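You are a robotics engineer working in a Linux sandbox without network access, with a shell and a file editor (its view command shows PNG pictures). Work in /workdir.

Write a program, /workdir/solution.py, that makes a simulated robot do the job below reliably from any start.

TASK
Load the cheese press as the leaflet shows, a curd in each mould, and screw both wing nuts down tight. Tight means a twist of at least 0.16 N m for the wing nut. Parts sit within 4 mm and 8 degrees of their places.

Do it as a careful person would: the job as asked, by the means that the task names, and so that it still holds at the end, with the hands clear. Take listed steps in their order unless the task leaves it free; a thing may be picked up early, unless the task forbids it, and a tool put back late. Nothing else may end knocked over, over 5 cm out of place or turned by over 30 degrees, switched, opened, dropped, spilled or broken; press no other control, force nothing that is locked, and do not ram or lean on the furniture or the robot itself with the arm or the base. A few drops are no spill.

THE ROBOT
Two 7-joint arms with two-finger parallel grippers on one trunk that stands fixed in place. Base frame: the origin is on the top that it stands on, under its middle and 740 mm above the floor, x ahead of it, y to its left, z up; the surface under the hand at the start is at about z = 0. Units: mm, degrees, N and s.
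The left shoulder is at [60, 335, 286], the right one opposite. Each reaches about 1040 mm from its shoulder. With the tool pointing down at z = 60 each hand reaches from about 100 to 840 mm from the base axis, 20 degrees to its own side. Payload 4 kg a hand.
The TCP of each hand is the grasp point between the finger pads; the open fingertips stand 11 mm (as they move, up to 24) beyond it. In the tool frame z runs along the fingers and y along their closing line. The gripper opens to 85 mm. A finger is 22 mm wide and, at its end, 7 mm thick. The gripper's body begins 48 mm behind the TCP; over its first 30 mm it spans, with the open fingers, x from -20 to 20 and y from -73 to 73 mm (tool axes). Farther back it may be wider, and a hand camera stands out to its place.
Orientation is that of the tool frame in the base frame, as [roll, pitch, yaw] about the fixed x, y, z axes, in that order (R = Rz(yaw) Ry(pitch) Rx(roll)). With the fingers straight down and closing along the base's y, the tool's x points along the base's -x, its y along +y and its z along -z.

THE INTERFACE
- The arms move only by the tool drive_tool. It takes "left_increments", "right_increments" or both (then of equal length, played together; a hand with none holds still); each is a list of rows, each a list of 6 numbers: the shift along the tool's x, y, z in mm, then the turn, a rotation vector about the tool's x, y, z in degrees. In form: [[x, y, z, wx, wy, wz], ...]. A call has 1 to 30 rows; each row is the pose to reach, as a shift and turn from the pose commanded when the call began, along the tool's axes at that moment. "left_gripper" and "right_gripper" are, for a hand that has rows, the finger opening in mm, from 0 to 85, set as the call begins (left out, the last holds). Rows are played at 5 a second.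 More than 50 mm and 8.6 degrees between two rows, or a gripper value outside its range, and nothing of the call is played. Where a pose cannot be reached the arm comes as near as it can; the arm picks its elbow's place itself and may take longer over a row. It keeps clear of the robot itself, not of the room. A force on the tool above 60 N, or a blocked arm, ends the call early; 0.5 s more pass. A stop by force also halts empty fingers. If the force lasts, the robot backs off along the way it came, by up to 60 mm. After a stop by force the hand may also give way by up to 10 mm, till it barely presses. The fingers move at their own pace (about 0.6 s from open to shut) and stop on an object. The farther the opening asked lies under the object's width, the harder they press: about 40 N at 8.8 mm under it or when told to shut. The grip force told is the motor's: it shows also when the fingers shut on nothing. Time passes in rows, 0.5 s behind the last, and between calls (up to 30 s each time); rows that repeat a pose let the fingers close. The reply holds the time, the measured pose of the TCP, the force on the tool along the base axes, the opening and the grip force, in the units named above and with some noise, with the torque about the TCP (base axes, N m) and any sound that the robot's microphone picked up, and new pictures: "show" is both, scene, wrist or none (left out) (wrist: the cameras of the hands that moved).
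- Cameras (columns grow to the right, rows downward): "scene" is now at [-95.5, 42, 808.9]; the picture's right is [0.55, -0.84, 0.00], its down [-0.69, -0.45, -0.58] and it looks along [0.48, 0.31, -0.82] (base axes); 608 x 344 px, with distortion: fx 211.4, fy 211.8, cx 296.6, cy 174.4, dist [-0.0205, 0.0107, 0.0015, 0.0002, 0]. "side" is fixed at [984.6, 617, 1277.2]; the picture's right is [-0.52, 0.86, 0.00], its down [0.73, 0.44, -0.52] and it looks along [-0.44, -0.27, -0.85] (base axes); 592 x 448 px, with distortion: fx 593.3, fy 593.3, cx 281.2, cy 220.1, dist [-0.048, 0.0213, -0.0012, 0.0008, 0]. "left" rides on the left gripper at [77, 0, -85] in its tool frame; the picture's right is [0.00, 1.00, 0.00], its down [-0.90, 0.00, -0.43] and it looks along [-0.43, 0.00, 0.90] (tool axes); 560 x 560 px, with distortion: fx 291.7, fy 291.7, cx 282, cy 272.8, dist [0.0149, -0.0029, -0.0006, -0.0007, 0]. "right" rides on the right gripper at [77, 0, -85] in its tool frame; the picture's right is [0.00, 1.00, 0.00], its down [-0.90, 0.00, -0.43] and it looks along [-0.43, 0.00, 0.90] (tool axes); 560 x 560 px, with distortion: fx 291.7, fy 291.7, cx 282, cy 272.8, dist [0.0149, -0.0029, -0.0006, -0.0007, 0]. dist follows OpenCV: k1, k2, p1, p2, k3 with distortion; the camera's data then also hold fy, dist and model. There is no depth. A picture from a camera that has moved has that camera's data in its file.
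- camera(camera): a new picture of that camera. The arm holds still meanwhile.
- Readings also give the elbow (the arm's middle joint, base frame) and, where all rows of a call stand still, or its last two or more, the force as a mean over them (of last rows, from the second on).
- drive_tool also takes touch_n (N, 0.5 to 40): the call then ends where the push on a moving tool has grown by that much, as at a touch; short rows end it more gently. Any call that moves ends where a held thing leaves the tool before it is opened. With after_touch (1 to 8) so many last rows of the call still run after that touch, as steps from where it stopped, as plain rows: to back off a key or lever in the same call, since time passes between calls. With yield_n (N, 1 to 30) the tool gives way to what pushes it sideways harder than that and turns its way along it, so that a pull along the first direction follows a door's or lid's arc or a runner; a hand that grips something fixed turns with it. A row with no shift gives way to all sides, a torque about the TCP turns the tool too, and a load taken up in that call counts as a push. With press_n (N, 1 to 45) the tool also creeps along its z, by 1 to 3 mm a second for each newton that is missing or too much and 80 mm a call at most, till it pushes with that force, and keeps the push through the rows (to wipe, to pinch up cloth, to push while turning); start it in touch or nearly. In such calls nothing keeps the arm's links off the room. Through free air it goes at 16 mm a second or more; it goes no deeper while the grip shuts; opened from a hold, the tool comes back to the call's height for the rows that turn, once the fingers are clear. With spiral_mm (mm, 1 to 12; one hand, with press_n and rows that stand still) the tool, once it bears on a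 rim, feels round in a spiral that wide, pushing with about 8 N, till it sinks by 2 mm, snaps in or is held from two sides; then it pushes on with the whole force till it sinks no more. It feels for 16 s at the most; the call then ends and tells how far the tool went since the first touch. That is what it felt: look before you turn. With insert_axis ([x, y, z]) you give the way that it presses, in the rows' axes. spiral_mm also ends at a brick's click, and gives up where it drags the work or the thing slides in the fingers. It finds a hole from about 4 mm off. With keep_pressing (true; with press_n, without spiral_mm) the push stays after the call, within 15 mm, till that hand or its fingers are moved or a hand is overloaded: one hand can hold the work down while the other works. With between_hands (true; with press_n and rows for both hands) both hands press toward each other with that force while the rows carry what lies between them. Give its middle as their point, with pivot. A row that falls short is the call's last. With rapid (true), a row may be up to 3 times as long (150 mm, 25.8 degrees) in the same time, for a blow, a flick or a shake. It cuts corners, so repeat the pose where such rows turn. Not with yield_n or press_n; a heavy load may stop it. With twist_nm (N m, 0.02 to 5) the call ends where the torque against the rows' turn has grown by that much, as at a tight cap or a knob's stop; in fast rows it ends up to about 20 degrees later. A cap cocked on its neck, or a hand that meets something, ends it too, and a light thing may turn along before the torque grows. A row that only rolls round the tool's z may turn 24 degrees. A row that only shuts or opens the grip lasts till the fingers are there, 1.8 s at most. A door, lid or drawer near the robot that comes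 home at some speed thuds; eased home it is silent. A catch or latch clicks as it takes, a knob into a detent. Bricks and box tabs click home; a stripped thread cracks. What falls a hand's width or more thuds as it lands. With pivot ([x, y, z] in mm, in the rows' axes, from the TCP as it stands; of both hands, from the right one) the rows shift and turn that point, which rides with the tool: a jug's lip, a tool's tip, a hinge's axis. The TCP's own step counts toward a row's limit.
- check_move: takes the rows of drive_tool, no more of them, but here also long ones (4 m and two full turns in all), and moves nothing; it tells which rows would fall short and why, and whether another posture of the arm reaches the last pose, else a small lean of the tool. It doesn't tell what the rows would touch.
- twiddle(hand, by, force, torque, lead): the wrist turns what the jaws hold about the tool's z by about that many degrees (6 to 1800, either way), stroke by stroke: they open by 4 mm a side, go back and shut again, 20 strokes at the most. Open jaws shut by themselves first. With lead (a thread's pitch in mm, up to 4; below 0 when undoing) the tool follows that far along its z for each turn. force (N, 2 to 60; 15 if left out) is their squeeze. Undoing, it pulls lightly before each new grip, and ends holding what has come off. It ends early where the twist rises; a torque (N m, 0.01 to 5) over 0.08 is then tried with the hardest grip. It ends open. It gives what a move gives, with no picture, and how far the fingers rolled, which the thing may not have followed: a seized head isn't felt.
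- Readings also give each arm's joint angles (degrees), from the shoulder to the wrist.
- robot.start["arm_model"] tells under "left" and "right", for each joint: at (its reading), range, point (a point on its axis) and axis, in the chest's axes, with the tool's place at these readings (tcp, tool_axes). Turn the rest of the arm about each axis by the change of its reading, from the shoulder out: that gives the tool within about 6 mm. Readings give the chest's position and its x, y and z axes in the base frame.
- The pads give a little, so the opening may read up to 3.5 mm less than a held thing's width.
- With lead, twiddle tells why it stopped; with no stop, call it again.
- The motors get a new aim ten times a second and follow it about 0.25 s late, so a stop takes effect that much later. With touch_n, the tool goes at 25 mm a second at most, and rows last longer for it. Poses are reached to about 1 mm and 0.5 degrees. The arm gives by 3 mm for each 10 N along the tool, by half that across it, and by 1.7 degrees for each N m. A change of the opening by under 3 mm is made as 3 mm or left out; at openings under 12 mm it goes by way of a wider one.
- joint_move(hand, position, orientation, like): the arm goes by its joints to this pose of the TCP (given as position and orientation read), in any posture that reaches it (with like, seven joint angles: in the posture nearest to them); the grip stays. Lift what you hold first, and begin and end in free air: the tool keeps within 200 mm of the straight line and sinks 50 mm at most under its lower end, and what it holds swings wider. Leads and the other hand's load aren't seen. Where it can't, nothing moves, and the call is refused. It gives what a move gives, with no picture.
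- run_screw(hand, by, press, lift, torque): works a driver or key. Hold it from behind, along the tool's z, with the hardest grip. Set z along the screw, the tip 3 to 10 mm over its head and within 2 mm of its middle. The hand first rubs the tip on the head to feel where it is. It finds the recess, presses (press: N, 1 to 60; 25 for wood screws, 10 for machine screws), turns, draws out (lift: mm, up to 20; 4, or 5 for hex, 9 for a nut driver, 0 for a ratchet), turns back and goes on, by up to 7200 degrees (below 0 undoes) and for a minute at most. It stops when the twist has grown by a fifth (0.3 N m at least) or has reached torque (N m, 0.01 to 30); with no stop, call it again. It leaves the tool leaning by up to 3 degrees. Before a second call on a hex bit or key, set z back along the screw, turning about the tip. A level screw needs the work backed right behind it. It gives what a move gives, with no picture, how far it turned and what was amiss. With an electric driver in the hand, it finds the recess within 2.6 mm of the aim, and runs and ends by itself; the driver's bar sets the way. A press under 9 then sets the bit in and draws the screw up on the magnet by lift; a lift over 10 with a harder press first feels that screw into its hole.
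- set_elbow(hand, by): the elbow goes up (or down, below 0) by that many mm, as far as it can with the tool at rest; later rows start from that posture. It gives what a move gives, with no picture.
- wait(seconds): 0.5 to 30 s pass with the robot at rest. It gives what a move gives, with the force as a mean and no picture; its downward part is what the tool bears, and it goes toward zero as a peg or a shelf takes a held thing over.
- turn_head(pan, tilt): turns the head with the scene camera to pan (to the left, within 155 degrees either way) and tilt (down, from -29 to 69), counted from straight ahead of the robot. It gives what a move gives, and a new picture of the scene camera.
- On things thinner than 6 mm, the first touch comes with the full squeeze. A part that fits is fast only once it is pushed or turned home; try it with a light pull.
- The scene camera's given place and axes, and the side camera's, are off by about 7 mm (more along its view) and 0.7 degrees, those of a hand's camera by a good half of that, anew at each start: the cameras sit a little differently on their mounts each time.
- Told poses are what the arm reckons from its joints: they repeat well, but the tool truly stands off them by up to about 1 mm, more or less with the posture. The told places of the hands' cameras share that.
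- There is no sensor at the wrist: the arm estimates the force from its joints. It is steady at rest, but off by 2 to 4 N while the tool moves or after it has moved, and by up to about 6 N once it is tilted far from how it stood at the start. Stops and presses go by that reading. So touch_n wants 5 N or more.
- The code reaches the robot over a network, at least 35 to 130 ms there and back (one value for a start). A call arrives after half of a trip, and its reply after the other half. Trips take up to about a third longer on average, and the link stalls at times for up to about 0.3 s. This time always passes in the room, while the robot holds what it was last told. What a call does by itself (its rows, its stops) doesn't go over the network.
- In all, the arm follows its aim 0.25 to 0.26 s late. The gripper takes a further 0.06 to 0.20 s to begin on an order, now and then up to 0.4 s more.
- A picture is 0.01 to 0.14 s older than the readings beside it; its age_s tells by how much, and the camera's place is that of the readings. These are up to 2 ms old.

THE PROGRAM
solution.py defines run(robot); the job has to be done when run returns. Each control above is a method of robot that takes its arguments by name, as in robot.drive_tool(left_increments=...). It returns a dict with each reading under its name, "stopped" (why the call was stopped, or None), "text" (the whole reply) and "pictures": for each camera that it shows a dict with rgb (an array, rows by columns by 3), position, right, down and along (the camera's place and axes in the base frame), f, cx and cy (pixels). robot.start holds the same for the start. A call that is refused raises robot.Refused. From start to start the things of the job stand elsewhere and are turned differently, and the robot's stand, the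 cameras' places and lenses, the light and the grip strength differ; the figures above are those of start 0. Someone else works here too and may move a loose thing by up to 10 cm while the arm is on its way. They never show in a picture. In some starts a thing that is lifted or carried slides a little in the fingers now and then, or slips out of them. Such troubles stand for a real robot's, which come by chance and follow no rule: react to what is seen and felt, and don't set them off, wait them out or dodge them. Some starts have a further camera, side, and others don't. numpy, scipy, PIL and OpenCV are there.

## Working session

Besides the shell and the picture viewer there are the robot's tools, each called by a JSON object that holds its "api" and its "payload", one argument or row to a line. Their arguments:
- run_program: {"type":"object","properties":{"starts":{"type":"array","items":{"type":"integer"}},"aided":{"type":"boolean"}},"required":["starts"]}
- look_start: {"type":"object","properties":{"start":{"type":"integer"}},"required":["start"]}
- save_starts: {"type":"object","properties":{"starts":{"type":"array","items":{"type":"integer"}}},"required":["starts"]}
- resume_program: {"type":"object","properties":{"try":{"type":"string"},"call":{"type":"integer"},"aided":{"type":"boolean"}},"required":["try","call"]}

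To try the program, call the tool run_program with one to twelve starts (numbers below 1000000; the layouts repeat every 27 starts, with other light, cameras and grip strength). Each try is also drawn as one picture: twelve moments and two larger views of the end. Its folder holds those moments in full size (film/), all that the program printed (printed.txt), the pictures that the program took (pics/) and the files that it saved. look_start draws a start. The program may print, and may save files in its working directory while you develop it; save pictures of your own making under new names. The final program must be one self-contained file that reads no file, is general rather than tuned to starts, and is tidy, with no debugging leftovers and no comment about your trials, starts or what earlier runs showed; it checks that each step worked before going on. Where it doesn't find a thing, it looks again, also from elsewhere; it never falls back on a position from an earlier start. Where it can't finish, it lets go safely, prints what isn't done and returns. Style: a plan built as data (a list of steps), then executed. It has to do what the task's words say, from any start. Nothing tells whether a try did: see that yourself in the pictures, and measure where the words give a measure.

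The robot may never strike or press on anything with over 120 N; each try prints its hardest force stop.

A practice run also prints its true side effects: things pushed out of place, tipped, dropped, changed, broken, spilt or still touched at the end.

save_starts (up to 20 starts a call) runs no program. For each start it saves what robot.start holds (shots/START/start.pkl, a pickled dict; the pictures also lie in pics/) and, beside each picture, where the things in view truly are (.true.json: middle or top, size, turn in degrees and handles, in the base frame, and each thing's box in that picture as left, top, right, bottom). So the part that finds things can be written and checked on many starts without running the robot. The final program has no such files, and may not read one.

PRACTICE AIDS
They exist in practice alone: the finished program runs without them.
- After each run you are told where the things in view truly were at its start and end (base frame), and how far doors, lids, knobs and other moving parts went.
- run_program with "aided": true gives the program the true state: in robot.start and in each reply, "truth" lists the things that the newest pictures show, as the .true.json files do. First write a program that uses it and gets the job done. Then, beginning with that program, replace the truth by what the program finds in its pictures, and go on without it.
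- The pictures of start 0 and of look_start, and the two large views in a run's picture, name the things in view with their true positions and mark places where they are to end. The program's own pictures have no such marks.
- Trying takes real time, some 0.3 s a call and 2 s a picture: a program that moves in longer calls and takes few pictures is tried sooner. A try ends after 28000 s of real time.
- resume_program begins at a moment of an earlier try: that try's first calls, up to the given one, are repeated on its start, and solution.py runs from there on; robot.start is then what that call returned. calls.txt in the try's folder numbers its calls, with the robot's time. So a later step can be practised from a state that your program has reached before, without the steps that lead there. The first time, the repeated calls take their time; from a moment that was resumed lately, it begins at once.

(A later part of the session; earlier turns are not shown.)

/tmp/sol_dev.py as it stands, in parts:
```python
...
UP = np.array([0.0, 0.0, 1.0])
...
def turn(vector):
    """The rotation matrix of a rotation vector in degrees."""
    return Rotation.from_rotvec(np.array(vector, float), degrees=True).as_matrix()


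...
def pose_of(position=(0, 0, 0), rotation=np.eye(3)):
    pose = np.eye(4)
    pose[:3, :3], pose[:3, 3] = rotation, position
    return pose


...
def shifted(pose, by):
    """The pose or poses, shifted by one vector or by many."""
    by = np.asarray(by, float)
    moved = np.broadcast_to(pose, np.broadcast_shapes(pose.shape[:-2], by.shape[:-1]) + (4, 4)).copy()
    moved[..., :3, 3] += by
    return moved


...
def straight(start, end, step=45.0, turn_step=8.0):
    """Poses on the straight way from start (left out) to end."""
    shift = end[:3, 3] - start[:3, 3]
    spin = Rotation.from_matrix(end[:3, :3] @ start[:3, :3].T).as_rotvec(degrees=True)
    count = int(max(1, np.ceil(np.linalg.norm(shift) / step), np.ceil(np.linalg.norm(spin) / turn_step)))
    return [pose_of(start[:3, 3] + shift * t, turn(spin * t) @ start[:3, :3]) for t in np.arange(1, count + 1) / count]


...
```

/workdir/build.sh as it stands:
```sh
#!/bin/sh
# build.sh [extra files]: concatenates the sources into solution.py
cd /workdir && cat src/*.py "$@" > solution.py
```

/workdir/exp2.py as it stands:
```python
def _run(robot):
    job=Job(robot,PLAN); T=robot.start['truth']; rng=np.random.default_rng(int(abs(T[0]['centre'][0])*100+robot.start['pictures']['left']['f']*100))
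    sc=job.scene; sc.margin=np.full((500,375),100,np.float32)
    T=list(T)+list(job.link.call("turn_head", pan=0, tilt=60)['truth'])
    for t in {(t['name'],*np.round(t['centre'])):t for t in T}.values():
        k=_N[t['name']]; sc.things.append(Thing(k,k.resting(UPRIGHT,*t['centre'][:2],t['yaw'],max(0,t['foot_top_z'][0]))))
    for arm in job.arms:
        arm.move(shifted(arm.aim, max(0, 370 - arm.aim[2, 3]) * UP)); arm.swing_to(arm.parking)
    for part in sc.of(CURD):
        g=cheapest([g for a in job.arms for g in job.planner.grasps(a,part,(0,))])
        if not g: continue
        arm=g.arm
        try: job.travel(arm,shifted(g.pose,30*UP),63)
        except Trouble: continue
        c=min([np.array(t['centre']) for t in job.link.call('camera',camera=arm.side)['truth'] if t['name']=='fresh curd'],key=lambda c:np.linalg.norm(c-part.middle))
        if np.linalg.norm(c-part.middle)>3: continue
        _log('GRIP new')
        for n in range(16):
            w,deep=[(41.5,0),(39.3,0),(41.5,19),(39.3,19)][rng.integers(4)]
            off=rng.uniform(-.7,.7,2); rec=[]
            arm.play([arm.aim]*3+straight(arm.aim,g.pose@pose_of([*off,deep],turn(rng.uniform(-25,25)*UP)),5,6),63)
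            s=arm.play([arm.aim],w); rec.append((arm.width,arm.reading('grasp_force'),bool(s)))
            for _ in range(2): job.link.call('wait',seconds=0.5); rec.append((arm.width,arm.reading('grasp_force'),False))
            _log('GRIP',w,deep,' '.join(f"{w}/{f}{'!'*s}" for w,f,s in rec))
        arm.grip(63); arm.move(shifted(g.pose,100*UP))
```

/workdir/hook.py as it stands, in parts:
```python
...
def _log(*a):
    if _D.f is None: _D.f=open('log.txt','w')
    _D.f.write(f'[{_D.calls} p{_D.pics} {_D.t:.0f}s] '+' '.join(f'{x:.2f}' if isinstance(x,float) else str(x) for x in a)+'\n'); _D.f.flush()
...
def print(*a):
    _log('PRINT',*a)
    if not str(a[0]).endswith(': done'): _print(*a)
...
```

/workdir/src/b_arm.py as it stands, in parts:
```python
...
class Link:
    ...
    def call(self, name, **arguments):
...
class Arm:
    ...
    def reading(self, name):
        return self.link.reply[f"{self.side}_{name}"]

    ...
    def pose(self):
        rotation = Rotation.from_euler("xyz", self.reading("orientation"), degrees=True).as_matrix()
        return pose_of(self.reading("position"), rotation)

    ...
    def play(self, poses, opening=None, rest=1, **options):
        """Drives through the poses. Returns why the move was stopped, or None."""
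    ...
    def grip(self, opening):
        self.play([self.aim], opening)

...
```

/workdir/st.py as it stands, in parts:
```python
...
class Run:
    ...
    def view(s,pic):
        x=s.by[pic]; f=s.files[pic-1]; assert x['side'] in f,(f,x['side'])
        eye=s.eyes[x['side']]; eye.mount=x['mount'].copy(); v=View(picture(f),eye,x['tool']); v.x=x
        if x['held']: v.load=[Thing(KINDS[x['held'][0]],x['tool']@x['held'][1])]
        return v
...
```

{"api": "run_program", "payload": {
  "starts": [59,69,70,79,76,48],
  "aided": true
}}

```text
start 59: the program ran to its end; ended at 251 s after 151 calls; force stops 0; side effects: cheese curd broken; cheese curd broken; picture: runs/035_start59/film.png
truly, at the start (base frame, mm): cheese press base middle [550.0, -134.0, 109.0], turned 91.0 degrees; whey tray middle [202.0, -196.0, 10.0], turned 145.0 degrees; pressing bar middle [793.0, -164.0, 10.0], turned 7.0 degrees; cheese mould middle [17.0, 112.0, 35.0], turned -110.0 degrees; fresh curd middle [253.0, 108.0, 35.0], turned 131.0 degrees; cheese follower middle [422.0, 0.0, 22.0], turned -22.0 degrees; coil spring middle [396.0, -168.0, 20.0], turned 105.0 degrees; thick washer middle [698.0, -26.0, 12.0], turned -54.0 degrees; cheese mould middle [128.0, 19.0, 35.0], turned 28.0 degrees; fresh curd middle [438.0, 257.0, 27.0], turned -38.0 degrees; cheese follower middle [492.0, 150.0, 22.0], turned 129.0 degrees; coil spring middle [784.0, -95.0, 20.0], turned 9.0 degrees; thick washer middle [708.0, -261.0, 4.0], turned -103.0 degrees; wing nut middle [796.0, 20.0, 10.0], turned 8.0 degrees; wing nut middle [994.0, -93.0, 10.0], turned -88.0 degrees; slate board middle [201.0, 123.0, 4.0], turned -4.0 degrees
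truly, at the end (base frame, mm): cheese press base middle [550.0, -134.0, 109.0], turned 91.0 degrees; whey tray middle [202.0, -196.0, 10.0], turned 145.0 degrees; pressing bar middle [793.0, -164.0, 10.0], turned 7.0 degrees; cheese mould middle [17.0, 112.0, 35.0], turned -110.0 degrees; fresh curd middle [253.0, 109.0, 35.0], turned 126.0 degrees; cheese follower middle [422.0, 0.0, 22.0], turned -22.0 degrees; coil spring middle [396.0, -168.0, 20.0], turned 105.0 degrees; thick washer middle [698.0, -26.0, 12.0], turned -54.0 degrees; cheese mould middle [128.0, 19.0, 35.0], turned 28.0 degrees; fresh curd middle [439.0, 257.0, 27.0], turned -35.0 degrees; cheese follower middle [492.0, 150.0, 22.0], turned 129.0 degrees; coil spring middle [784.0, -95.0, 20.0], turned 9.0 degrees; thick washer middle [708.0, -261.0, 4.0], turned -103.0 degrees; wing nut middle [796.0, 20.0, 10.0], turned 8.0 degrees; wing nut middle [994.0, -93.0, 10.0], turned -88.0 degrees; slate board middle [201.0, 123.0, 4.0], turned -4.0 degrees

start 69: the program ran to its end; ended at 239 s after 147 calls; force stops 0; side effects: cheese curd broken; cheese curd broken; picture: runs/035_start69/film.png
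truly, at the start (base frame, mm): cheese press base middle [333.0, -115.0, 109.0], turned -84.0 degrees; whey tray middle [118.0, 147.0, 10.0], turned 93.0 degrees; pressing bar middle [304.0, -446.0, 10.0], turned 110.0 degrees; cheese mould middle [256.0, 321.0, 35.0], turned 8.0 degrees; fresh curd middle [467.0, 390.0, 27.0], turned -104.0 degrees; cheese follower middle [453.0, -6.0, 22.0], turned 84.0 degrees; coil spring middle [458.0, -344.0, 20.0], turned 8.0 degrees; thick washer middle [173.0, -444.0, 4.0], turned 75.0 degrees; cheese mould middle [358.0, 140.0, 35.0], turned -115.0 degrees; fresh curd middle [612.0, 57.0, 27.0], turned -44.0 degrees; cheese follower middle [477.0, -84.0, 22.0], turned -109.0 degrees; coil spring middle [509.0, -194.0, 20.0], turned -113.0 degrees; thick washer middle [418.0, -535.0, 11.0], turned -42.0 degrees; wing nut middle [166.0, -197.0, 10.0], turned 106.0 degrees; wing nut middle [520.0, -408.0, 10.0], turned -19.0 degrees; leaflet middle [671.0, -344.0, 133.0], turned -83.0 degrees
truly, at the end (base frame, mm): cheese press base middle [333.0, -115.0, 109.0], turned -84.0 degrees; whey tray middle [118.0, 147.0, 10.0], turned 93.0 degrees; pressing bar middle [304.0, -446.0, 10.0], turned 110.0 degrees; cheese mould middle [256.0, 321.0, 35.0], turned 8.0 degrees; fresh curd middle [468.0, 390.0, 27.0], turned -101.0 degrees; cheese follower middle [453.0, -6.0, 22.0], turned 84.0 degrees; coil spring middle [458.0, -344.0, 20.0], turned 8.0 degrees; thick washer middle [173.0, -444.0, 4.0], turned 75.0 degrees; cheese mould middle [358.0, 140.0, 35.0], turned -115.0 degrees; fresh curd middle [615.0, 58.0, 27.0], turned -43.0 degrees; cheese follower middle [477.0, -84.0, 22.0], turned -109.0 degrees; coil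 spring middle [509.0, -194.0, 20.0], turned -113.0 degrees; thick washer middle [418.0, -535.0, 11.0], turned -42.0 degrees; wing nut middle [166.0, -197.0, 10.0], turned 106.0 degrees; wing nut middle [520.0, -408.0, 10.0], turned -19.0 degrees; slate board middle [460.0, 236.0, 4.0], turned -83.0 degrees

start 70: the program ran to its end; ended at 238 s after 146 calls; force stops 0; side effects: cheese curd broken; cheese curd broken; picture: runs/035_start70/film.png
truly, at the start (base frame, mm): cheese press base middle [338.0, 130.0, 109.0], turned -104.0 degrees; whey tray middle [336.0, 411.0, 10.0], turned -3.0 degrees; pressing bar middle [215.0, -190.0, 10.0], turned -103.0 degrees; cheese mould middle [430.0, 526.0, 35.0], turned 103.0 degrees; fresh curd middle [530.0, 139.0, 27.0], turned -88.0 degrees; cheese follower middle [511.0, 433.0, 22.0], turned -153.0 degrees; coil spring middle [465.0, 46.0, 20.0], turned -149.0 degrees; thick washer middle [158.0, 65.0, 4.0], turned 157.0 degrees; cheese mould middle [265.0, 574.0, 35.0], turned -47.0 degrees; fresh curd middle [573.0, 301.0, 35.0], turned -145.0 degrees; cheese follower middle [187.0, 147.0, 22.0], turned 44.0 degrees; coil spring middle [552.0, 14.0, 20.0], turned -109.0 degrees; thick washer middle [94.0, -204.0, 4.0], turned -33.0 degrees; wing nut middle [409.0, -100.0, 10.0], turned 12.0 degrees; wing nut middle [335.0, -330.0, 10.0], turned -125.0 degrees; leaflet middle [559.0, -237.0, 133.0], turned -98.0 degrees
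truly, at the end (base frame, mm): cheese press base middle [338.0, 130.0, 109.0], turned -104.0 degrees; whey tray middle [336.0, 411.0, 10.0], turned -3.0 degrees; pressing bar middle [215.0, -190.0, 10.0], turned -103.0 degrees; cheese mould middle [430.0, 526.0, 35.0], turned 103.0 degrees; fresh curd middle [531.0, 139.0, 27.0], turned -90.0 degrees; cheese follower middle [511.0, 433.0, 22.0], turned -153.0 degrees; coil spring middle [465.0, 46.0, 20.0], turned -149.0 degrees; thick washer middle [158.0, 65.0, 4.0], turned 157.0 degrees; cheese mould middle [265.0, 574.0, 35.0], turned -47.0 degrees; fresh curd middle [575.0, 300.0, 35.0], turned -145.0 degrees; cheese follower middle [187.0, 147.0, 22.0], turned 44.0 degrees; coil spring middle [552.0, 14.0, 20.0], turned -109.0 degrees; thick washer middle [94.0, -204.0, 4.0], turned -33.0 degrees; wing nut middle [409.0, -100.0, 10.0], turned 12.0 degrees; wing nut middle [335.0, -330.0, 10.0], turned -125.0 degrees; slate board middle [608.0, 356.0, 4.0], turned -90.0 degrees

start 79: the program ran to its end; ended at 223 s after 146 calls; force stops 0; side effects: cheese curd broken; picture: runs/035_start79/film.png
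truly, at the start (base frame, mm): cheese press base middle [316.0, 83.0, 109.0], turned 16.0 degrees; whey tray middle [215.0, 314.0, 10.0], turned -53.0 degrees; pressing bar middle [312.0, -327.0, 10.0], turned -81.0 degrees; cheese mould middle [255.0, 549.0, 35.0], turned -79.0 degrees; fresh curd middle [489.0, 396.0, 27.0], turned 135.0 degrees; cheese follower middle [504.0, 258.0, 22.0], turned -109.0 degrees; coil spring middle [456.0, -6.0, 20.0], turned 90.0 degrees; thick washer middle [400.0, -175.0, 4.0], turned 117.0 degrees; cheese mould middle [37.0, 154.0, 35.0], turned -27.0 degrees; fresh curd middle [374.0, 466.0, 27.0], turned 145.0 degrees; cheese follower middle [96.0, -41.0, 22.0], turned 96.0 degrees; coil spring middle [216.0, -53.0, 20.0], turned 133.0 degrees; thick washer middle [459.0, -307.0, 4.0], turned 63.0 degrees; wing nut middle [568.0, 31.0, 10.0], turned -156.0 degrees; wing nut middle [67.0, -187.0, 10.0], turned 42.0 degrees; slate board middle [364.0, 333.0, 4.0], turned -75.0 degrees
truly, at the end (base frame, mm): cheese press base middle [316.0, 83.0, 109.0], turned 16.0 degrees; whey tray middle [215.0, 314.0, 10.0], turned -53.0 degrees; pressing bar middle [312.0, -327.0, 10.0], turned -81.0 degrees; cheese mould middle [255.0, 549.0, 35.0], turned -79.0 degrees; fresh curd middle [489.0, 395.0, 27.0], turned 134.0 degrees; cheese follower middle [504.0, 258.0, 22.0], turned -109.0 degrees; coil spring middle [456.0, -6.0, 20.0], turned 90.0 degrees; thick washer middle [400.0, -175.0, 4.0], turned 117.0 degrees; cheese mould middle [37.0, 154.0, 35.0], turned -27.0 degrees; fresh curd middle [375.0, 465.0, 27.0], turned 145.0 degrees; cheese follower middle [96.0, -41.0, 22.0], turned 96.0 degrees; coil spring middle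 [216.0, -53.0, 20.0], turned 133.0 degrees; thick washer middle [459.0, -307.0, 4.0], turned 63.0 degrees; wing nut middle [568.0, 31.0, 10.0], turned -156.0 degrees; wing nut middle [67.0, -187.0, 10.0], turned 42.0 degrees; slate board middle [364.0, 333.0, 4.0], turned -75.0 degrees

start 76: the program ran to its end; ended at 241 s after 146 calls; force stops 0; side effects: none; picture: runs/035_start76/film.png
truly, at the start (base frame, mm): cheese press base middle [248.0, -103.0, 109.0], turned -83.0 degrees; whey tray middle [212.0, 154.0, 10.0], turned -168.0 degrees; pressing bar middle [324.0, -476.0, 10.0], turned 99.0 degrees; cheese mould middle [237.0, 276.0, 35.0], turned 148.0 degrees; fresh curd middle [478.0, 322.0, 27.0], turned -73.0 degrees; cheese follower middle [489.0, 55.0, 22.0], turned -165.0 degrees; coil spring middle [413.0, -163.0, 20.0], turned 122.0 degrees; thick washer middle [413.0, -396.0, 12.0], turned 148.0 degrees; cheese mould middle [364.0, 352.0, 35.0], turned 84.0 degrees; fresh curd middle [580.0, 136.0, 27.0], turned -60.0 degrees; cheese follower middle [412.0, -11.0, 22.0], turned 68.0 degrees; coil spring middle [509.0, -571.0, 20.0], turned 86.0 degrees; thick washer middle [366.0, -284.0, 4.0], turned 71.0 degrees; wing nut middle [488.0, -229.0, 10.0], turned -111.0 degrees; wing nut middle [210.0, -341.0, 10.0], turned 54.0 degrees; leaflet middle [678.0, -445.0, 133.0], turned -79.0 degrees
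truly, at the end (base frame, mm): cheese press base middle [248.0, -103.0, 109.0], turned -83.0 degrees; whey tray middle [212.0, 154.0, 10.0], turned -168.0 degrees; pressing bar middle [324.0, -476.0, 10.0], turned 99.0 degrees; cheese mould middle [237.0, 276.0, 35.0], turned 148.0 degrees; fresh curd middle [478.0, 322.0, 27.0], turned -74.0 degrees; cheese follower middle [489.0, 55.0, 22.0], turned -165.0 degrees; coil spring middle [413.0, -163.0, 20.0], turned 122.0 degrees; thick washer middle [413.0, -396.0, 12.0], turned 148.0 degrees; cheese mould middle [364.0, 352.0, 35.0], turned 84.0 degrees; fresh curd middle [580.0, 136.0, 27.0], turned -63.0 degrees; cheese follower middle [412.0, -11.0, 22.0], turned 68.0 degrees; coil spring middle [509.0, -571.0, 20.0], turned 86.0 degrees; thick washer middle [366.0, -284.0, 4.0], turned 71.0 degrees; wing nut middle [488.0, -229.0, 10.0], turned -111.0 degrees; wing nut middle [210.0, -341.0, 10.0], turned 54.0 degrees; slate board middle [438.0, 184.0, 4.0], turned -79.0 degrees

start 48: the program ran to its end; ended at 239 s after 146 calls; force stops 0; side effects: cheese curd broken; cheese curd broken; picture: runs/035_start48/film.png
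truly, at the start (base frame, mm): cheese press base middle [493.0, 189.0, 109.0], turned 7.0 degrees; whey tray middle [245.0, 504.0, 10.0], turned -177.0 degrees; pressing bar middle [145.0, -127.0, 10.0], turned -64.0 degrees; cheese mould middle [361.0, 713.0, 35.0], turned -21.0 degrees; fresh curd middle [254.0, 646.0, 27.0], turned -173.0 degrees; cheese follower middle [174.0, 148.0, 22.0], turned 101.0 degrees; coil spring middle [398.0, -317.0, 20.0], turned 159.0 degrees; thick washer middle [430.0, -54.0, 4.0], turned -95.0 degrees; cheese mould middle [602.0, 476.0, 35.0], turned -176.0 degrees; fresh curd middle [394.0, 367.0, 27.0], turned 117.0 degrees; cheese follower middle [294.0, 303.0, 22.0], turned 76.0 degrees; coil spring middle [452.0, 23.0, 20.0], turned 96.0 degrees; thick washer middle [422.0, -191.0, 4.0], turned -151.0 degrees; wing nut middle [257.0, 87.0, 10.0], turned 102.0 degrees; wing nut middle [494.0, -158.0, 10.0], turned 57.0 degrees; slate board middle [494.0, 473.0, 4.0], turned -90.0 degrees
truly, at the end (base frame, mm): cheese press base middle [493.0, 189.0, 109.0], turned 7.0 degrees; whey tray middle [245.0, 504.0, 10.0], turned -177.0 degrees; pressing bar middle [145.0, -127.0, 10.0], turned -64.0 degrees; cheese mould middle [361.0, 713.0, 35.0], turned -21.0 degrees; fresh curd middle [255.0, 646.0, 27.0], turned -176.0 degrees; cheese follower middle [174.0, 148.0, 22.0], turned 101.0 degrees; coil spring middle [398.0, -317.0, 20.0], turned 159.0 degrees; thick washer middle [430.0, -54.0, 4.0], turned -95.0 degrees; cheese mould middle [602.0, 476.0, 35.0], turned -176.0 degrees; fresh curd middle [397.0, 367.0, 27.0], turned 115.0 degrees; cheese follower middle [294.0, 303.0, 22.0], turned 76.0 degrees; coil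 spring middle [452.0, 23.0, 20.0], turned 96.0 degrees; thick washer middle [422.0, -191.0, 4.0], turned -151.0 degrees; wing nut middle [257.0, 87.0, 10.0], turned 102.0 degrees; wing nut middle [494.0, -158.0, 10.0], turned 57.0 degrees; slate board middle [494.0, 473.0, 4.0], turned -90.0 degrees
```

```bash
cd /workdir && cat > gl.py <<'EOF'
import glob,sys,numpy as np,collections
C=collections.defaultdict(list)
for r in sorted(glob.glob(f'runs/{sys.argv[1]}*/log.txt')):
    for l in open(r):
        if 'GRIP' not in l: continue
        a=l.split('GRIP')[1].split()
        if a[0]=='new': print('\n'+r[14:-8],end=': '); continue
        v=np.array([[float(x) for x in s.strip('!').split('/')] for s in a[2:]]); name=a[0][:2]+('d' if a[1]=='19' else '' if a[1]=='0' else a[1])
        ch='!' in l or np.ptp(v[:,0])>.75 or np.ptp(v[:,1])>2.2
        C[name].append(ch); print(f"{name}:{v[-1,0]:.1f}/{v[1:,1].mean():.1f}{'*'*int(ch)}",end=' ')
print(); print({k:(int(sum(v)),len(v)) for k,v in C.items()})
EOF
python3 gl.py 035
```

```text
48: 41d:42.8/4.0* 41:42.1/1.9* 41:41.6/1.9* 39d:42.3/3.9* 41:42.3/1.8* 41:42.1/1.4 41:41.6/1.1* 39d:39.6/2.6* 41d:42.1/1.8* 41d:42.3/0.5* 39d:39.6/1.4* 39:39.6/0.1* 39:38.9/9.4* 39d:40.0/10.8* 41:42.1/0.9 39d:40.5/2.6 
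48: 41d:44.4/2.4* 41d:51.5/0.1* 39d:40.5/10.2* 39d:49.2/0.8* 39:40.5/3.8 39:40.7/3.6* 39d:39.1/10.2* 41:42.1/2.0* 41:42.1/0.9* 39d:40.0/3.3 41d:42.3/1.0* 39d:40.5/2.3* 41d:42.1/1.5 39d:40.5/3.7 41d:42.3/2.2 39:42.1/1.9* 
59: 39:42.2/3.5* 41:42.6/1.0* 39d:39.9/1.1* 41d:42.2/1.6* 39d:39.5/2.8* 41:42.2/1.1 39d:39.9/1.2* 39d:39.9/2.1 41:42.2/0.7* 41:42.2/0.6* 39:40.3/1.6* 39d:39.9/3.0* 39d:40.3/1.2* 39:39.1/2.7 41d:41.4/0.9* 41:42.2/0.7 
59: 39:39.5/3.5* 41d:42.6/1.4* 39:40.3/1.3* 41:41.0/1.6 39d:39.1/2.8 41d:42.2/1.6 41:40.7/1.9 41:41.0/1.4 41:41.4/1.6 41:42.6/0.6* 39d:39.9/3.7* 41d:41.0/1.7 39d:39.5/12.7* 39d:40.3/8.9* 41d:41.4/0.7* 39d:39.9/1.8* 
69: 39d:39.7/1.1* 41d:41.9/0.8 39d:40.3/3.5 39d:39.7/2.0 41:42.2/0.6* 39d:40.0/2.0 39d:39.0/2.0 41:41.9/0.7 41d:41.6/2.0 39:39.0/2.4 41d:41.6/0.5 39d:38.4/4.4 41:42.2/0.6 41:41.6/1.3 39:40.0/1.9* 39d:39.0/1.2 
69: 41d:42.9/3.7 39:40.0/0.8* 39d:40.0/2.8 39:40.0/3.5 41:41.6/1.5 39:40.3/1.9* 39d:40.0/2.2 41d:42.2/0.7* 39:40.3/3.0 41:41.6/1.9 41d:41.9/1.6 39:39.0/3.2 41:41.9/0.6* 39:40.0/2.0 41d:42.2/0.8* 39:48.6/1.7* 
70: 41d:42.8/3.7 41d:42.3/3.7 41d:42.8/3.7 41d:42.8/3.2* 41d:42.3/2.2* 39d:40.3/4.9 41d:42.3/2.9 41d:42.3/2.8 39d:40.9/5.2 41d:42.3/2.3 39d:40.9/4.7 39:40.0/3.9* 41d:41.2/2.3 41:41.7/1.8 41:42.3/1.5 41:42.0/1.9 
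70: 39:40.9/5.8 39:41.7/6.0* 39:40.9/3.9 39d:40.0/3.5 41d:41.2/1.5 41d:42.0/1.6 39:40.0/3.2* 39:40.0/2.4 41:41.7/1.9 39:39.5/3.1* 41d:42.0/1.2 41:42.0/1.2* 41:41.2/1.8 41:42.0/0.8* 41d:40.9/1.5 41:41.2/1.8 
76: 41d:42.9/3.8 39:41.3/5.4 39d:41.0/5.8 39d:41.0/6.7* 41:42.9/3.2 39d:41.0/5.9 39:41.0/5.7 39d:41.0/6.2 39d:41.3/5.4 41d:42.9/3.7 39:41.0/5.7 41:43.3/3.4 41d:42.5/3.7 41d:42.9/3.7 41d:43.3/3.2 41:42.9/3.3* 
76: 39d:41.3/5.7 39:40.6/3.5* 39d:41.3/4.5 41:42.1/3.0 41:42.1/2.9 41d:42.5/8.1* 39d:41.0/3.8 39d:41.0/4.8 41:42.5/2.7 41:42.5/2.5 39:40.6/5.2 41:42.5/2.2 41d:42.5/2.9 41d:42.1/2.4 39:40.6/4.9 39d:40.6/4.5 
79: 41d:42.8/3.8 39:41.6/5.0 41:42.4/3.4 41:42.8/3.4 41:42.8/3.5 41:42.8/3.0 39d:40.8/5.9 41d:42.8/3.4 41d:43.2/3.1 39d:40.8/5.8 41:42.8/2.8 39:40.8/5.8 41:42.8/3.0 39:41.2/5.5 39d:41.2/5.2 39d:40.8/5.5 
79: 41:42.8/3.5 39:41.6/4.9 39:41.2/5.2 41d:42.8/2.5* 41:42.8/2.6 39d:41.2/4.0 39:40.8/4.7 39d:41.2/4.0 39:40.8/4.4 39d:41.2/3.6 41:42.4/3.0* 41d:42.4/2.8 41d:42.4/3.0 39d:40.8/4.5 39d:40.0/1.4* 41d:42.0/1.5* 
{'41d': (17, 49), '41': (16, 50), '39d': (20, 54), '39': (17, 39)}
```

```bash
cd /workdir && python3 - <<'EOF'
from st import *
ims=[]
for run,p in(('033_start1000',39),('033_start1000',45),('033_start1000',40)):
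    R=Run(run); v=R.view(p); ims.append(cv2.resize(v.rgb[230:480,160:410,::-1].copy(),None,fx=2,fy=2,interpolation=cv2.INTER_CUBIC))
cv2.imwrite('v/a.png',np.clip(np.hstack(ims)*1.8,0,255).astype(np.uint8))
EOF
```

```text
(no output)
```

View /workdir/v/a.png

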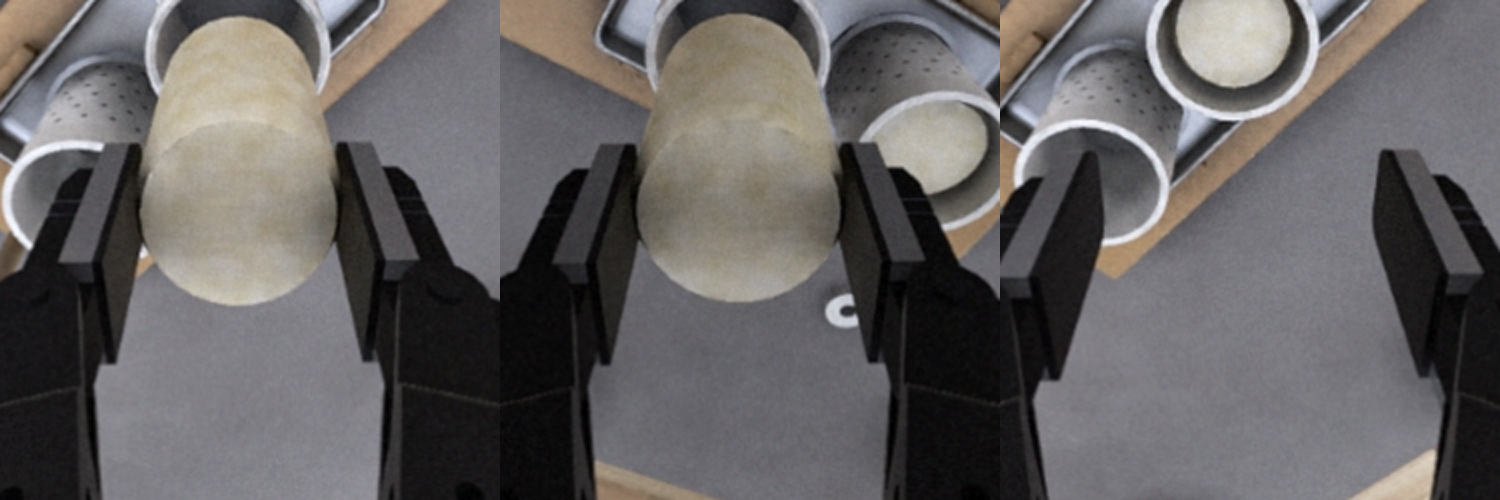

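```bash
cd /workdir
python3 - <<'EOF'
s=open('exp2.py').read()
a=s.index("        for n in range(16):"); b=s.index("        arm.grip(63); arm.move")
s=s[:a]+'''        for n in range(12):
            w=41.5
            off=rng.uniform(-.7,.7,2); rec=[]
            p=g.pose@pose_of([*off,3],turn(rng.uniform(-25,25)*UP))
            arm.play([arm.aim]*4+straight(arm.aim,p,5,6),63)
            s=arm.play(straight(p,shifted(p,8*UP),2),w,rest=0); rec.append((arm.width,arm.reading('grasp_force'),bool(s)))
            job.link.call('wait',seconds=0.5); rec.append((arm.width,arm.reading('grasp_force'),False))
            s=arm.play([shifted(p,5*UP)],rest=0); rec.append((arm.width,arm.reading('grasp_force'),bool(s)))
            _log('GRIP',w,'L',' '.join(f"{w}/{f}{'!'*s}" for w,f,s in rec))
'''+s[b:]
open('exp2.py','w').write(s)
EOF
./build.sh hook.py exp2.py
```

```text
(no output)
```

{"api": "run_program", "payload": {
  "starts": [59,69,48],
  "aided": true
}}

```text
start 59: the program ran to its end; ended at 125 s after 69 calls; force stops 0; side effects: none; picture: runs/036_start59/film.png
truly, at the start (base frame, mm): cheese press base middle [550.0, -134.0, 109.0], turned 91.0 degrees; whey tray middle [202.0, -196.0, 10.0], turned 145.0 degrees; pressing bar middle [793.0, -164.0, 10.0], turned 7.0 degrees; cheese mould middle [17.0, 112.0, 35.0], turned -110.0 degrees; fresh curd middle [253.0, 108.0, 35.0], turned 131.0 degrees; cheese follower middle [422.0, 0.0, 22.0], turned -22.0 degrees; coil spring middle [396.0, -168.0, 20.0], turned 105.0 degrees; thick washer middle [698.0, -26.0, 12.0], turned -54.0 degrees; cheese mould middle [128.0, 19.0, 35.0], turned 28.0 degrees; fresh curd middle [438.0, 257.0, 27.0], turned -38.0 degrees; cheese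 follower middle [492.0, 150.0, 22.0], turned 129.0 degrees; coil spring middle [784.0, -95.0, 20.0], turned 9.0 degrees; thick washer middle [708.0, -261.0, 4.0], turned -103.0 degrees; wing nut middle [796.0, 20.0, 10.0], turned 8.0 degrees; wing nut middle [994.0, -93.0, 10.0], turned -88.0 degrees; slate board middle [201.0, 123.0, 4.0], turned -4.0 degrees
truly, at the end (base frame, mm): cheese press base middle [550.0, -134.0, 109.0], turned 91.0 degrees; whey tray middle [202.0, -196.0, 10.0], turned 145.0 degrees; pressing bar middle [793.0, -164.0, 10.0], turned 7.0 degrees; cheese mould middle [17.0, 112.0, 35.0], turned -110.0 degrees; fresh curd middle [227.0, 122.0, 35.0], turned 130.0 degrees; cheese follower middle [422.0, 0.0, 22.0], turned -22.0 degrees; coil spring middle [396.0, -168.0, 20.0], turned 105.0 degrees; thick washer middle [698.0, -26.0, 12.0], turned -54.0 degrees; cheese mould middle [128.0, 19.0, 35.0], turned 28.0 degrees; fresh curd middle [445.0, 255.0, 27.0], turned -37.0 degrees; cheese follower middle [492.0, 150.0, 22.0], turned 129.0 degrees; coil spring middle [784.0, -95.0, 20.0], turned 9.0 degrees; thick washer middle [708.0, -261.0, 4.0], turned -103.0 degrees; wing nut middle [796.0, 20.0, 10.0], turned 8.0 degrees; wing nut middle [994.0, -93.0, 10.0], turned -88.0 degrees; slate board middle [201.0, 123.0, 4.0], turned -4.0 degrees

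start 69: the program ran to its end; ended at 186 s after 115 calls; force stops 0; side effects: none; picture: runs/036_start69/film.png
truly, at the start (base frame, mm): cheese press base middle [333.0, -115.0, 109.0], turned -84.0 degrees; whey tray middle [118.0, 147.0, 10.0], turned 93.0 degrees; pressing bar middle [304.0, -446.0, 10.0], turned 110.0 degrees; cheese mould middle [256.0, 321.0, 35.0], turned 8.0 degrees; fresh curd middle [467.0, 390.0, 27.0], turned -104.0 degrees; cheese follower middle [453.0, -6.0, 22.0], turned 84.0 degrees; coil spring middle [458.0, -344.0, 20.0], turned 8.0 degrees; thick washer middle [173.0, -444.0, 4.0], turned 75.0 degrees; cheese mould middle [358.0, 140.0, 35.0], turned -115.0 degrees; fresh curd middle [612.0, 57.0, 27.0], turned -44.0 degrees; cheese follower middle [477.0, -84.0, 22.0], turned -109.0 degrees; coil spring middle [509.0, -194.0, 20.0], turned -113.0 degrees; thick washer middle [418.0, -535.0, 11.0], turned -42.0 degrees; wing nut middle [166.0, -197.0, 10.0], turned 106.0 degrees; wing nut middle [520.0, -408.0, 10.0], turned -19.0 degrees; leaflet middle [671.0, -344.0, 133.0], turned -83.0 degrees
truly, at the end (base frame, mm): cheese press base middle [333.0, -115.0, 109.0], turned -84.0 degrees; whey tray middle [118.0, 147.0, 10.0], turned 93.0 degrees; pressing bar middle [304.0, -446.0, 10.0], turned 110.0 degrees; cheese mould middle [256.0, 321.0, 35.0], turned 8.0 degrees; fresh curd middle [472.0, 389.0, 27.0], turned -105.0 degrees; cheese follower middle [453.0, -6.0, 22.0], turned 84.0 degrees; coil spring middle [458.0, -344.0, 20.0], turned 8.0 degrees; thick washer middle [173.0, -444.0, 4.0], turned 75.0 degrees; cheese mould middle [358.0, 140.0, 35.0], turned -115.0 degrees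; fresh curd middle [618.0, 56.0, 27.0], turned -46.0 degrees; cheese follower middle [477.0, -84.0, 22.0], turned -109.0 degrees; coil spring middle [509.0, -194.0, 20.0], turned -113.0 degrees; thick washer middle [418.0, -535.0, 11.0], turned -42.0 degrees; wing nut middle [166.0, -197.0, 10.0], turned 106.0 degrees; wing nut middle [520.0, -408.0, 10.0], turned -19.0 degrees; slate board middle [460.0, 236.0, 4.0], turned -83.0 degrees

start 48: the program ran to its end; ended at 198 s after 114 calls; force stops 0; side effects: none; picture: runs/036_start48/film.png
truly, at the start (base frame, mm): cheese press base middle [493.0, 189.0, 109.0], turned 7.0 degrees; whey tray middle [245.0, 504.0, 10.0], turned -177.0 degrees; pressing bar middle [145.0, -127.0, 10.0], turned -64.0 degrees; cheese mould middle [361.0, 713.0, 35.0], turned -21.0 degrees; fresh curd middle [254.0, 646.0, 27.0], turned -173.0 degrees; cheese follower middle [174.0, 148.0, 22.0], turned 101.0 degrees; coil spring middle [398.0, -317.0, 20.0], turned 159.0 degrees; thick washer middle [430.0, -54.0, 4.0], turned -95.0 degrees; cheese mould middle [602.0, 476.0, 35.0], turned -176.0 degrees; fresh curd middle [394.0, 367.0, 27.0], turned 117.0 degrees; cheese follower middle [294.0, 303.0, 22.0], turned 76.0 degrees; coil spring middle [452.0, 23.0, 20.0], turned 96.0 degrees; thick washer middle [422.0, -191.0, 4.0], turned -151.0 degrees; wing nut middle [257.0, 87.0, 10.0], turned 102.0 degrees; wing nut middle [494.0, -158.0, 10.0], turned 57.0 degrees; slate board middle [494.0, 473.0, 4.0], turned -90.0 degrees
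truly, at the end (base frame, mm): cheese press base middle [493.0, 189.0, 109.0], turned 7.0 degrees; whey tray middle [245.0, 504.0, 10.0], turned -177.0 degrees; pressing bar middle [145.0, -127.0, 10.0], turned -64.0 degrees; cheese mould middle [361.0, 713.0, 35.0], turned -21.0 degrees; fresh curd middle [256.0, 646.0, 27.0], turned -162.0 degrees; cheese follower middle [174.0, 148.0, 22.0], turned 101.0 degrees; coil spring middle [398.0, -317.0, 20.0], turned 159.0 degrees; thick washer middle [430.0, -54.0, 4.0], turned -95.0 degrees; cheese mould middle [602.0, 476.0, 35.0], turned -176.0 degrees; fresh curd middle [401.0, 369.0, 27.0], turned 117.0 degrees; cheese follower middle [294.0, 303.0, 22.0], turned 76.0 degrees; coil spring middle [452.0, 23.0, 20.0], turned 96.0 degrees; thick washer middle [422.0, -191.0, 4.0], turned -151.0 degrees; wing nut middle [257.0, 87.0, 10.0], turned 102.0 degrees; wing nut middle [494.0, -158.0, 10.0], turned 57.0 degrees; slate board middle [494.0, 473.0, 4.0], turned -90.0 degrees
```

```bash
cd /workdir && python3 gl.py 036
```

```text
48: 41L:42.3/3.9 41L:41.6/6.9* 41L:41.6/3.6* 41L:41.6/2.4* 41L:43.2/8.5* 41L:40.7/16.1* 41L:42.3/1.6* 41L:42.8/2.4* 41L:41.6/3.0* 41L:40.7/3.4 41L:42.1/4.3* 41L:42.1/3.3* 
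48: 41L:42.3/3.5* 41L:42.8/2.2* 41L:42.3/2.2* 41L:43.9/5.7* 41L:39.1/11.4* 41L:41.6/10.1* 41L:51.3/0.3* 41L:42.1/2.5* 41L:42.1/3.7* 41L:42.3/2.1* 41L:40.7/3.5 41L:42.8/3.6* 
59: 41L:40.7/5.8 41L:42.6/3.0* 41L:42.6/2.5* 41L:42.6/2.3 41L:51.7/0.8* 41L:42.2/1.5 41L:41.0/2.0 41L:47.9/0.6* 41L:42.2/1.4 41L:51.7/0.5* 41L:41.0/2.1 41L:41.4/3.0* 
69: 41L:42.2/3.2 41L:42.9/3.4 41L:42.9/3.3 41L:42.9/3.2 41L:42.2/2.8 41L:42.9/3.1 41L:42.9/3.3 41L:40.3/5.6 41L:42.2/3.5 41L:42.2/3.0 41L:42.2/3.1 41L:42.9/3.5 
69: 41L:42.2/3.4 41L:42.2/3.7 41L:42.9/3.2 41L:42.9/3.3 41L:42.9/3.7 41L:40.6/6.0 41L:42.2/2.9 41L:42.2/3.8 41L:42.2/3.3 41L:42.9/3.8 41L:42.9/3.4 41L:40.6/6.0 
{'41L': (27, 60)}
```

```bash
cd /workdir && grep -h GRIP runs/036_start48/log.txt runs/036_start59/log.txt | sed -E 's/.*GRIP //; s/41.5 L//' | tr '\n' '|'; echo; for r in 024_start48 023_start59 032_start69 032_start70 032_start76 032_start79 033_start1000; do echo -n "$r "; awk '/=====/{s=$0} /picked/&&s~/bar|follower/{printf "%s/%s ",$6,$8}' runs/$r/log.txt; echo; done
```

```text
new|41.50 L 42.3/3.7 42.3/4.1 42.3/3.7|41.50 L 42.8/2.9! 38.4/13.0 41.6/0.8|41.50 L 44.4/0.7! 50.8/0.2 41.6/7.0|41.50 L 43.2/3.4! 41.6/2.2 41.6/2.5!|41.50 L 42.8/1.2! 38.9/14.3 43.2/2.6!|41.50 L 43.9/0.3! 38.0/13.2 40.7/19.0|41.50 L 43.7/0.7! 37.5/0.9 42.3/2.4|41.50 L 43.2/4.0! 42.3/1.6 42.8/3.2|41.50 L 42.8/5.0! 41.6/3.3 41.6/2.7!|41.50 L 40.7/3.4 40.7/3.9 40.7/2.9|41.50 L 44.4/1.1! 44.4/0.6 42.1/8.0|41.50 L 42.3/3.8! 41.6/2.9 42.1/3.7|new|41.50 L 42.8/4.2! 42.1/3.4 42.3/3.5|41.50 L 43.9/5.2! 51.5/0.1 42.8/4.3|41.50 L 44.4/0.7! 40.0/0.0 42.3/4.4|41.50 L 43.9/4.5! 43.2/6.5 43.9/4.9!|41.50 L 43.7/7.9! 45.3/7.1 39.1/15.8|41.50 L 44.4/0.6! 38.0/13.5 41.6/6.6|41.50 L 42.1/2.3! 44.4/0.6 51.3/0.1|41.50 L 43.7/4.1! 42.1/2.4 42.1/2.5!|41.50 L 42.8/5.3!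 43.9/4.2 42.1/3.1!|41.50 L 43.9/0.9! 51.5/0.0 42.3/4.2|41.50 L 40.7/4.0 40.7/3.7 40.7/3.4|41.50 L 43.9/5.0! 43.7/4.4 42.8/2.7|new|41.50 L 40.7/5.8 40.7/6.0 40.7/5.6|41.50 L 43.3/5.0! 42.2/2.3 42.6/3.6|41.50 L 42.9/2.8! 42.2/2.5 42.6/2.4|41.50 L 42.2/2.1 42.6/2.4 42.6/2.2|41.50 L 42.6/0.8! 42.6/1.6 51.7/0.0|41.50 L 42.2/1.5 42.2/1.4 42.2/1.6|41.50 L 41.0/2.3 41.0/2.5 41.0/1.5|41.50 L 42.6/1.0! 42.6/1.1 47.9/0.0|41.50 L 42.2/1.8 42.2/1.6 42.2/1.2|41.50 L 42.6/1.1! 42.6/1.0 51.7/0.0|41.50 L 41.0/1.6 41.0/2.4 41.0/1.9|41.50 L 42.6/5.8! 41.4/3.0 41.4/2.9|
024_start48 23.90/18.40 23.70/18.60 36.10/19.80 
023_start59 23.90/22.50 23.90/22.60 23.60/23.60 23.20/26.20 23.20/21.30 23.20/26.60 23.20/21.50 23.20/21.60 23.20/26.50 23.20/21.90 23.20/22.00 23.20/26.70 23.20/21.70 
032_start69 23.70/32.40 23.70/31.80 35.80/30.00 
032_start70 24.10/23.90 23.50/22.40 36.10/24.10 
032_start76 23.00/27.80 23.80/24.60 35.90/24.60 
032_start79 23.60/29.80 24.00/25.70 36.00/27.30 
033_start1000 23.60/30.20 23.20/30.20 36.00/33.40 
```

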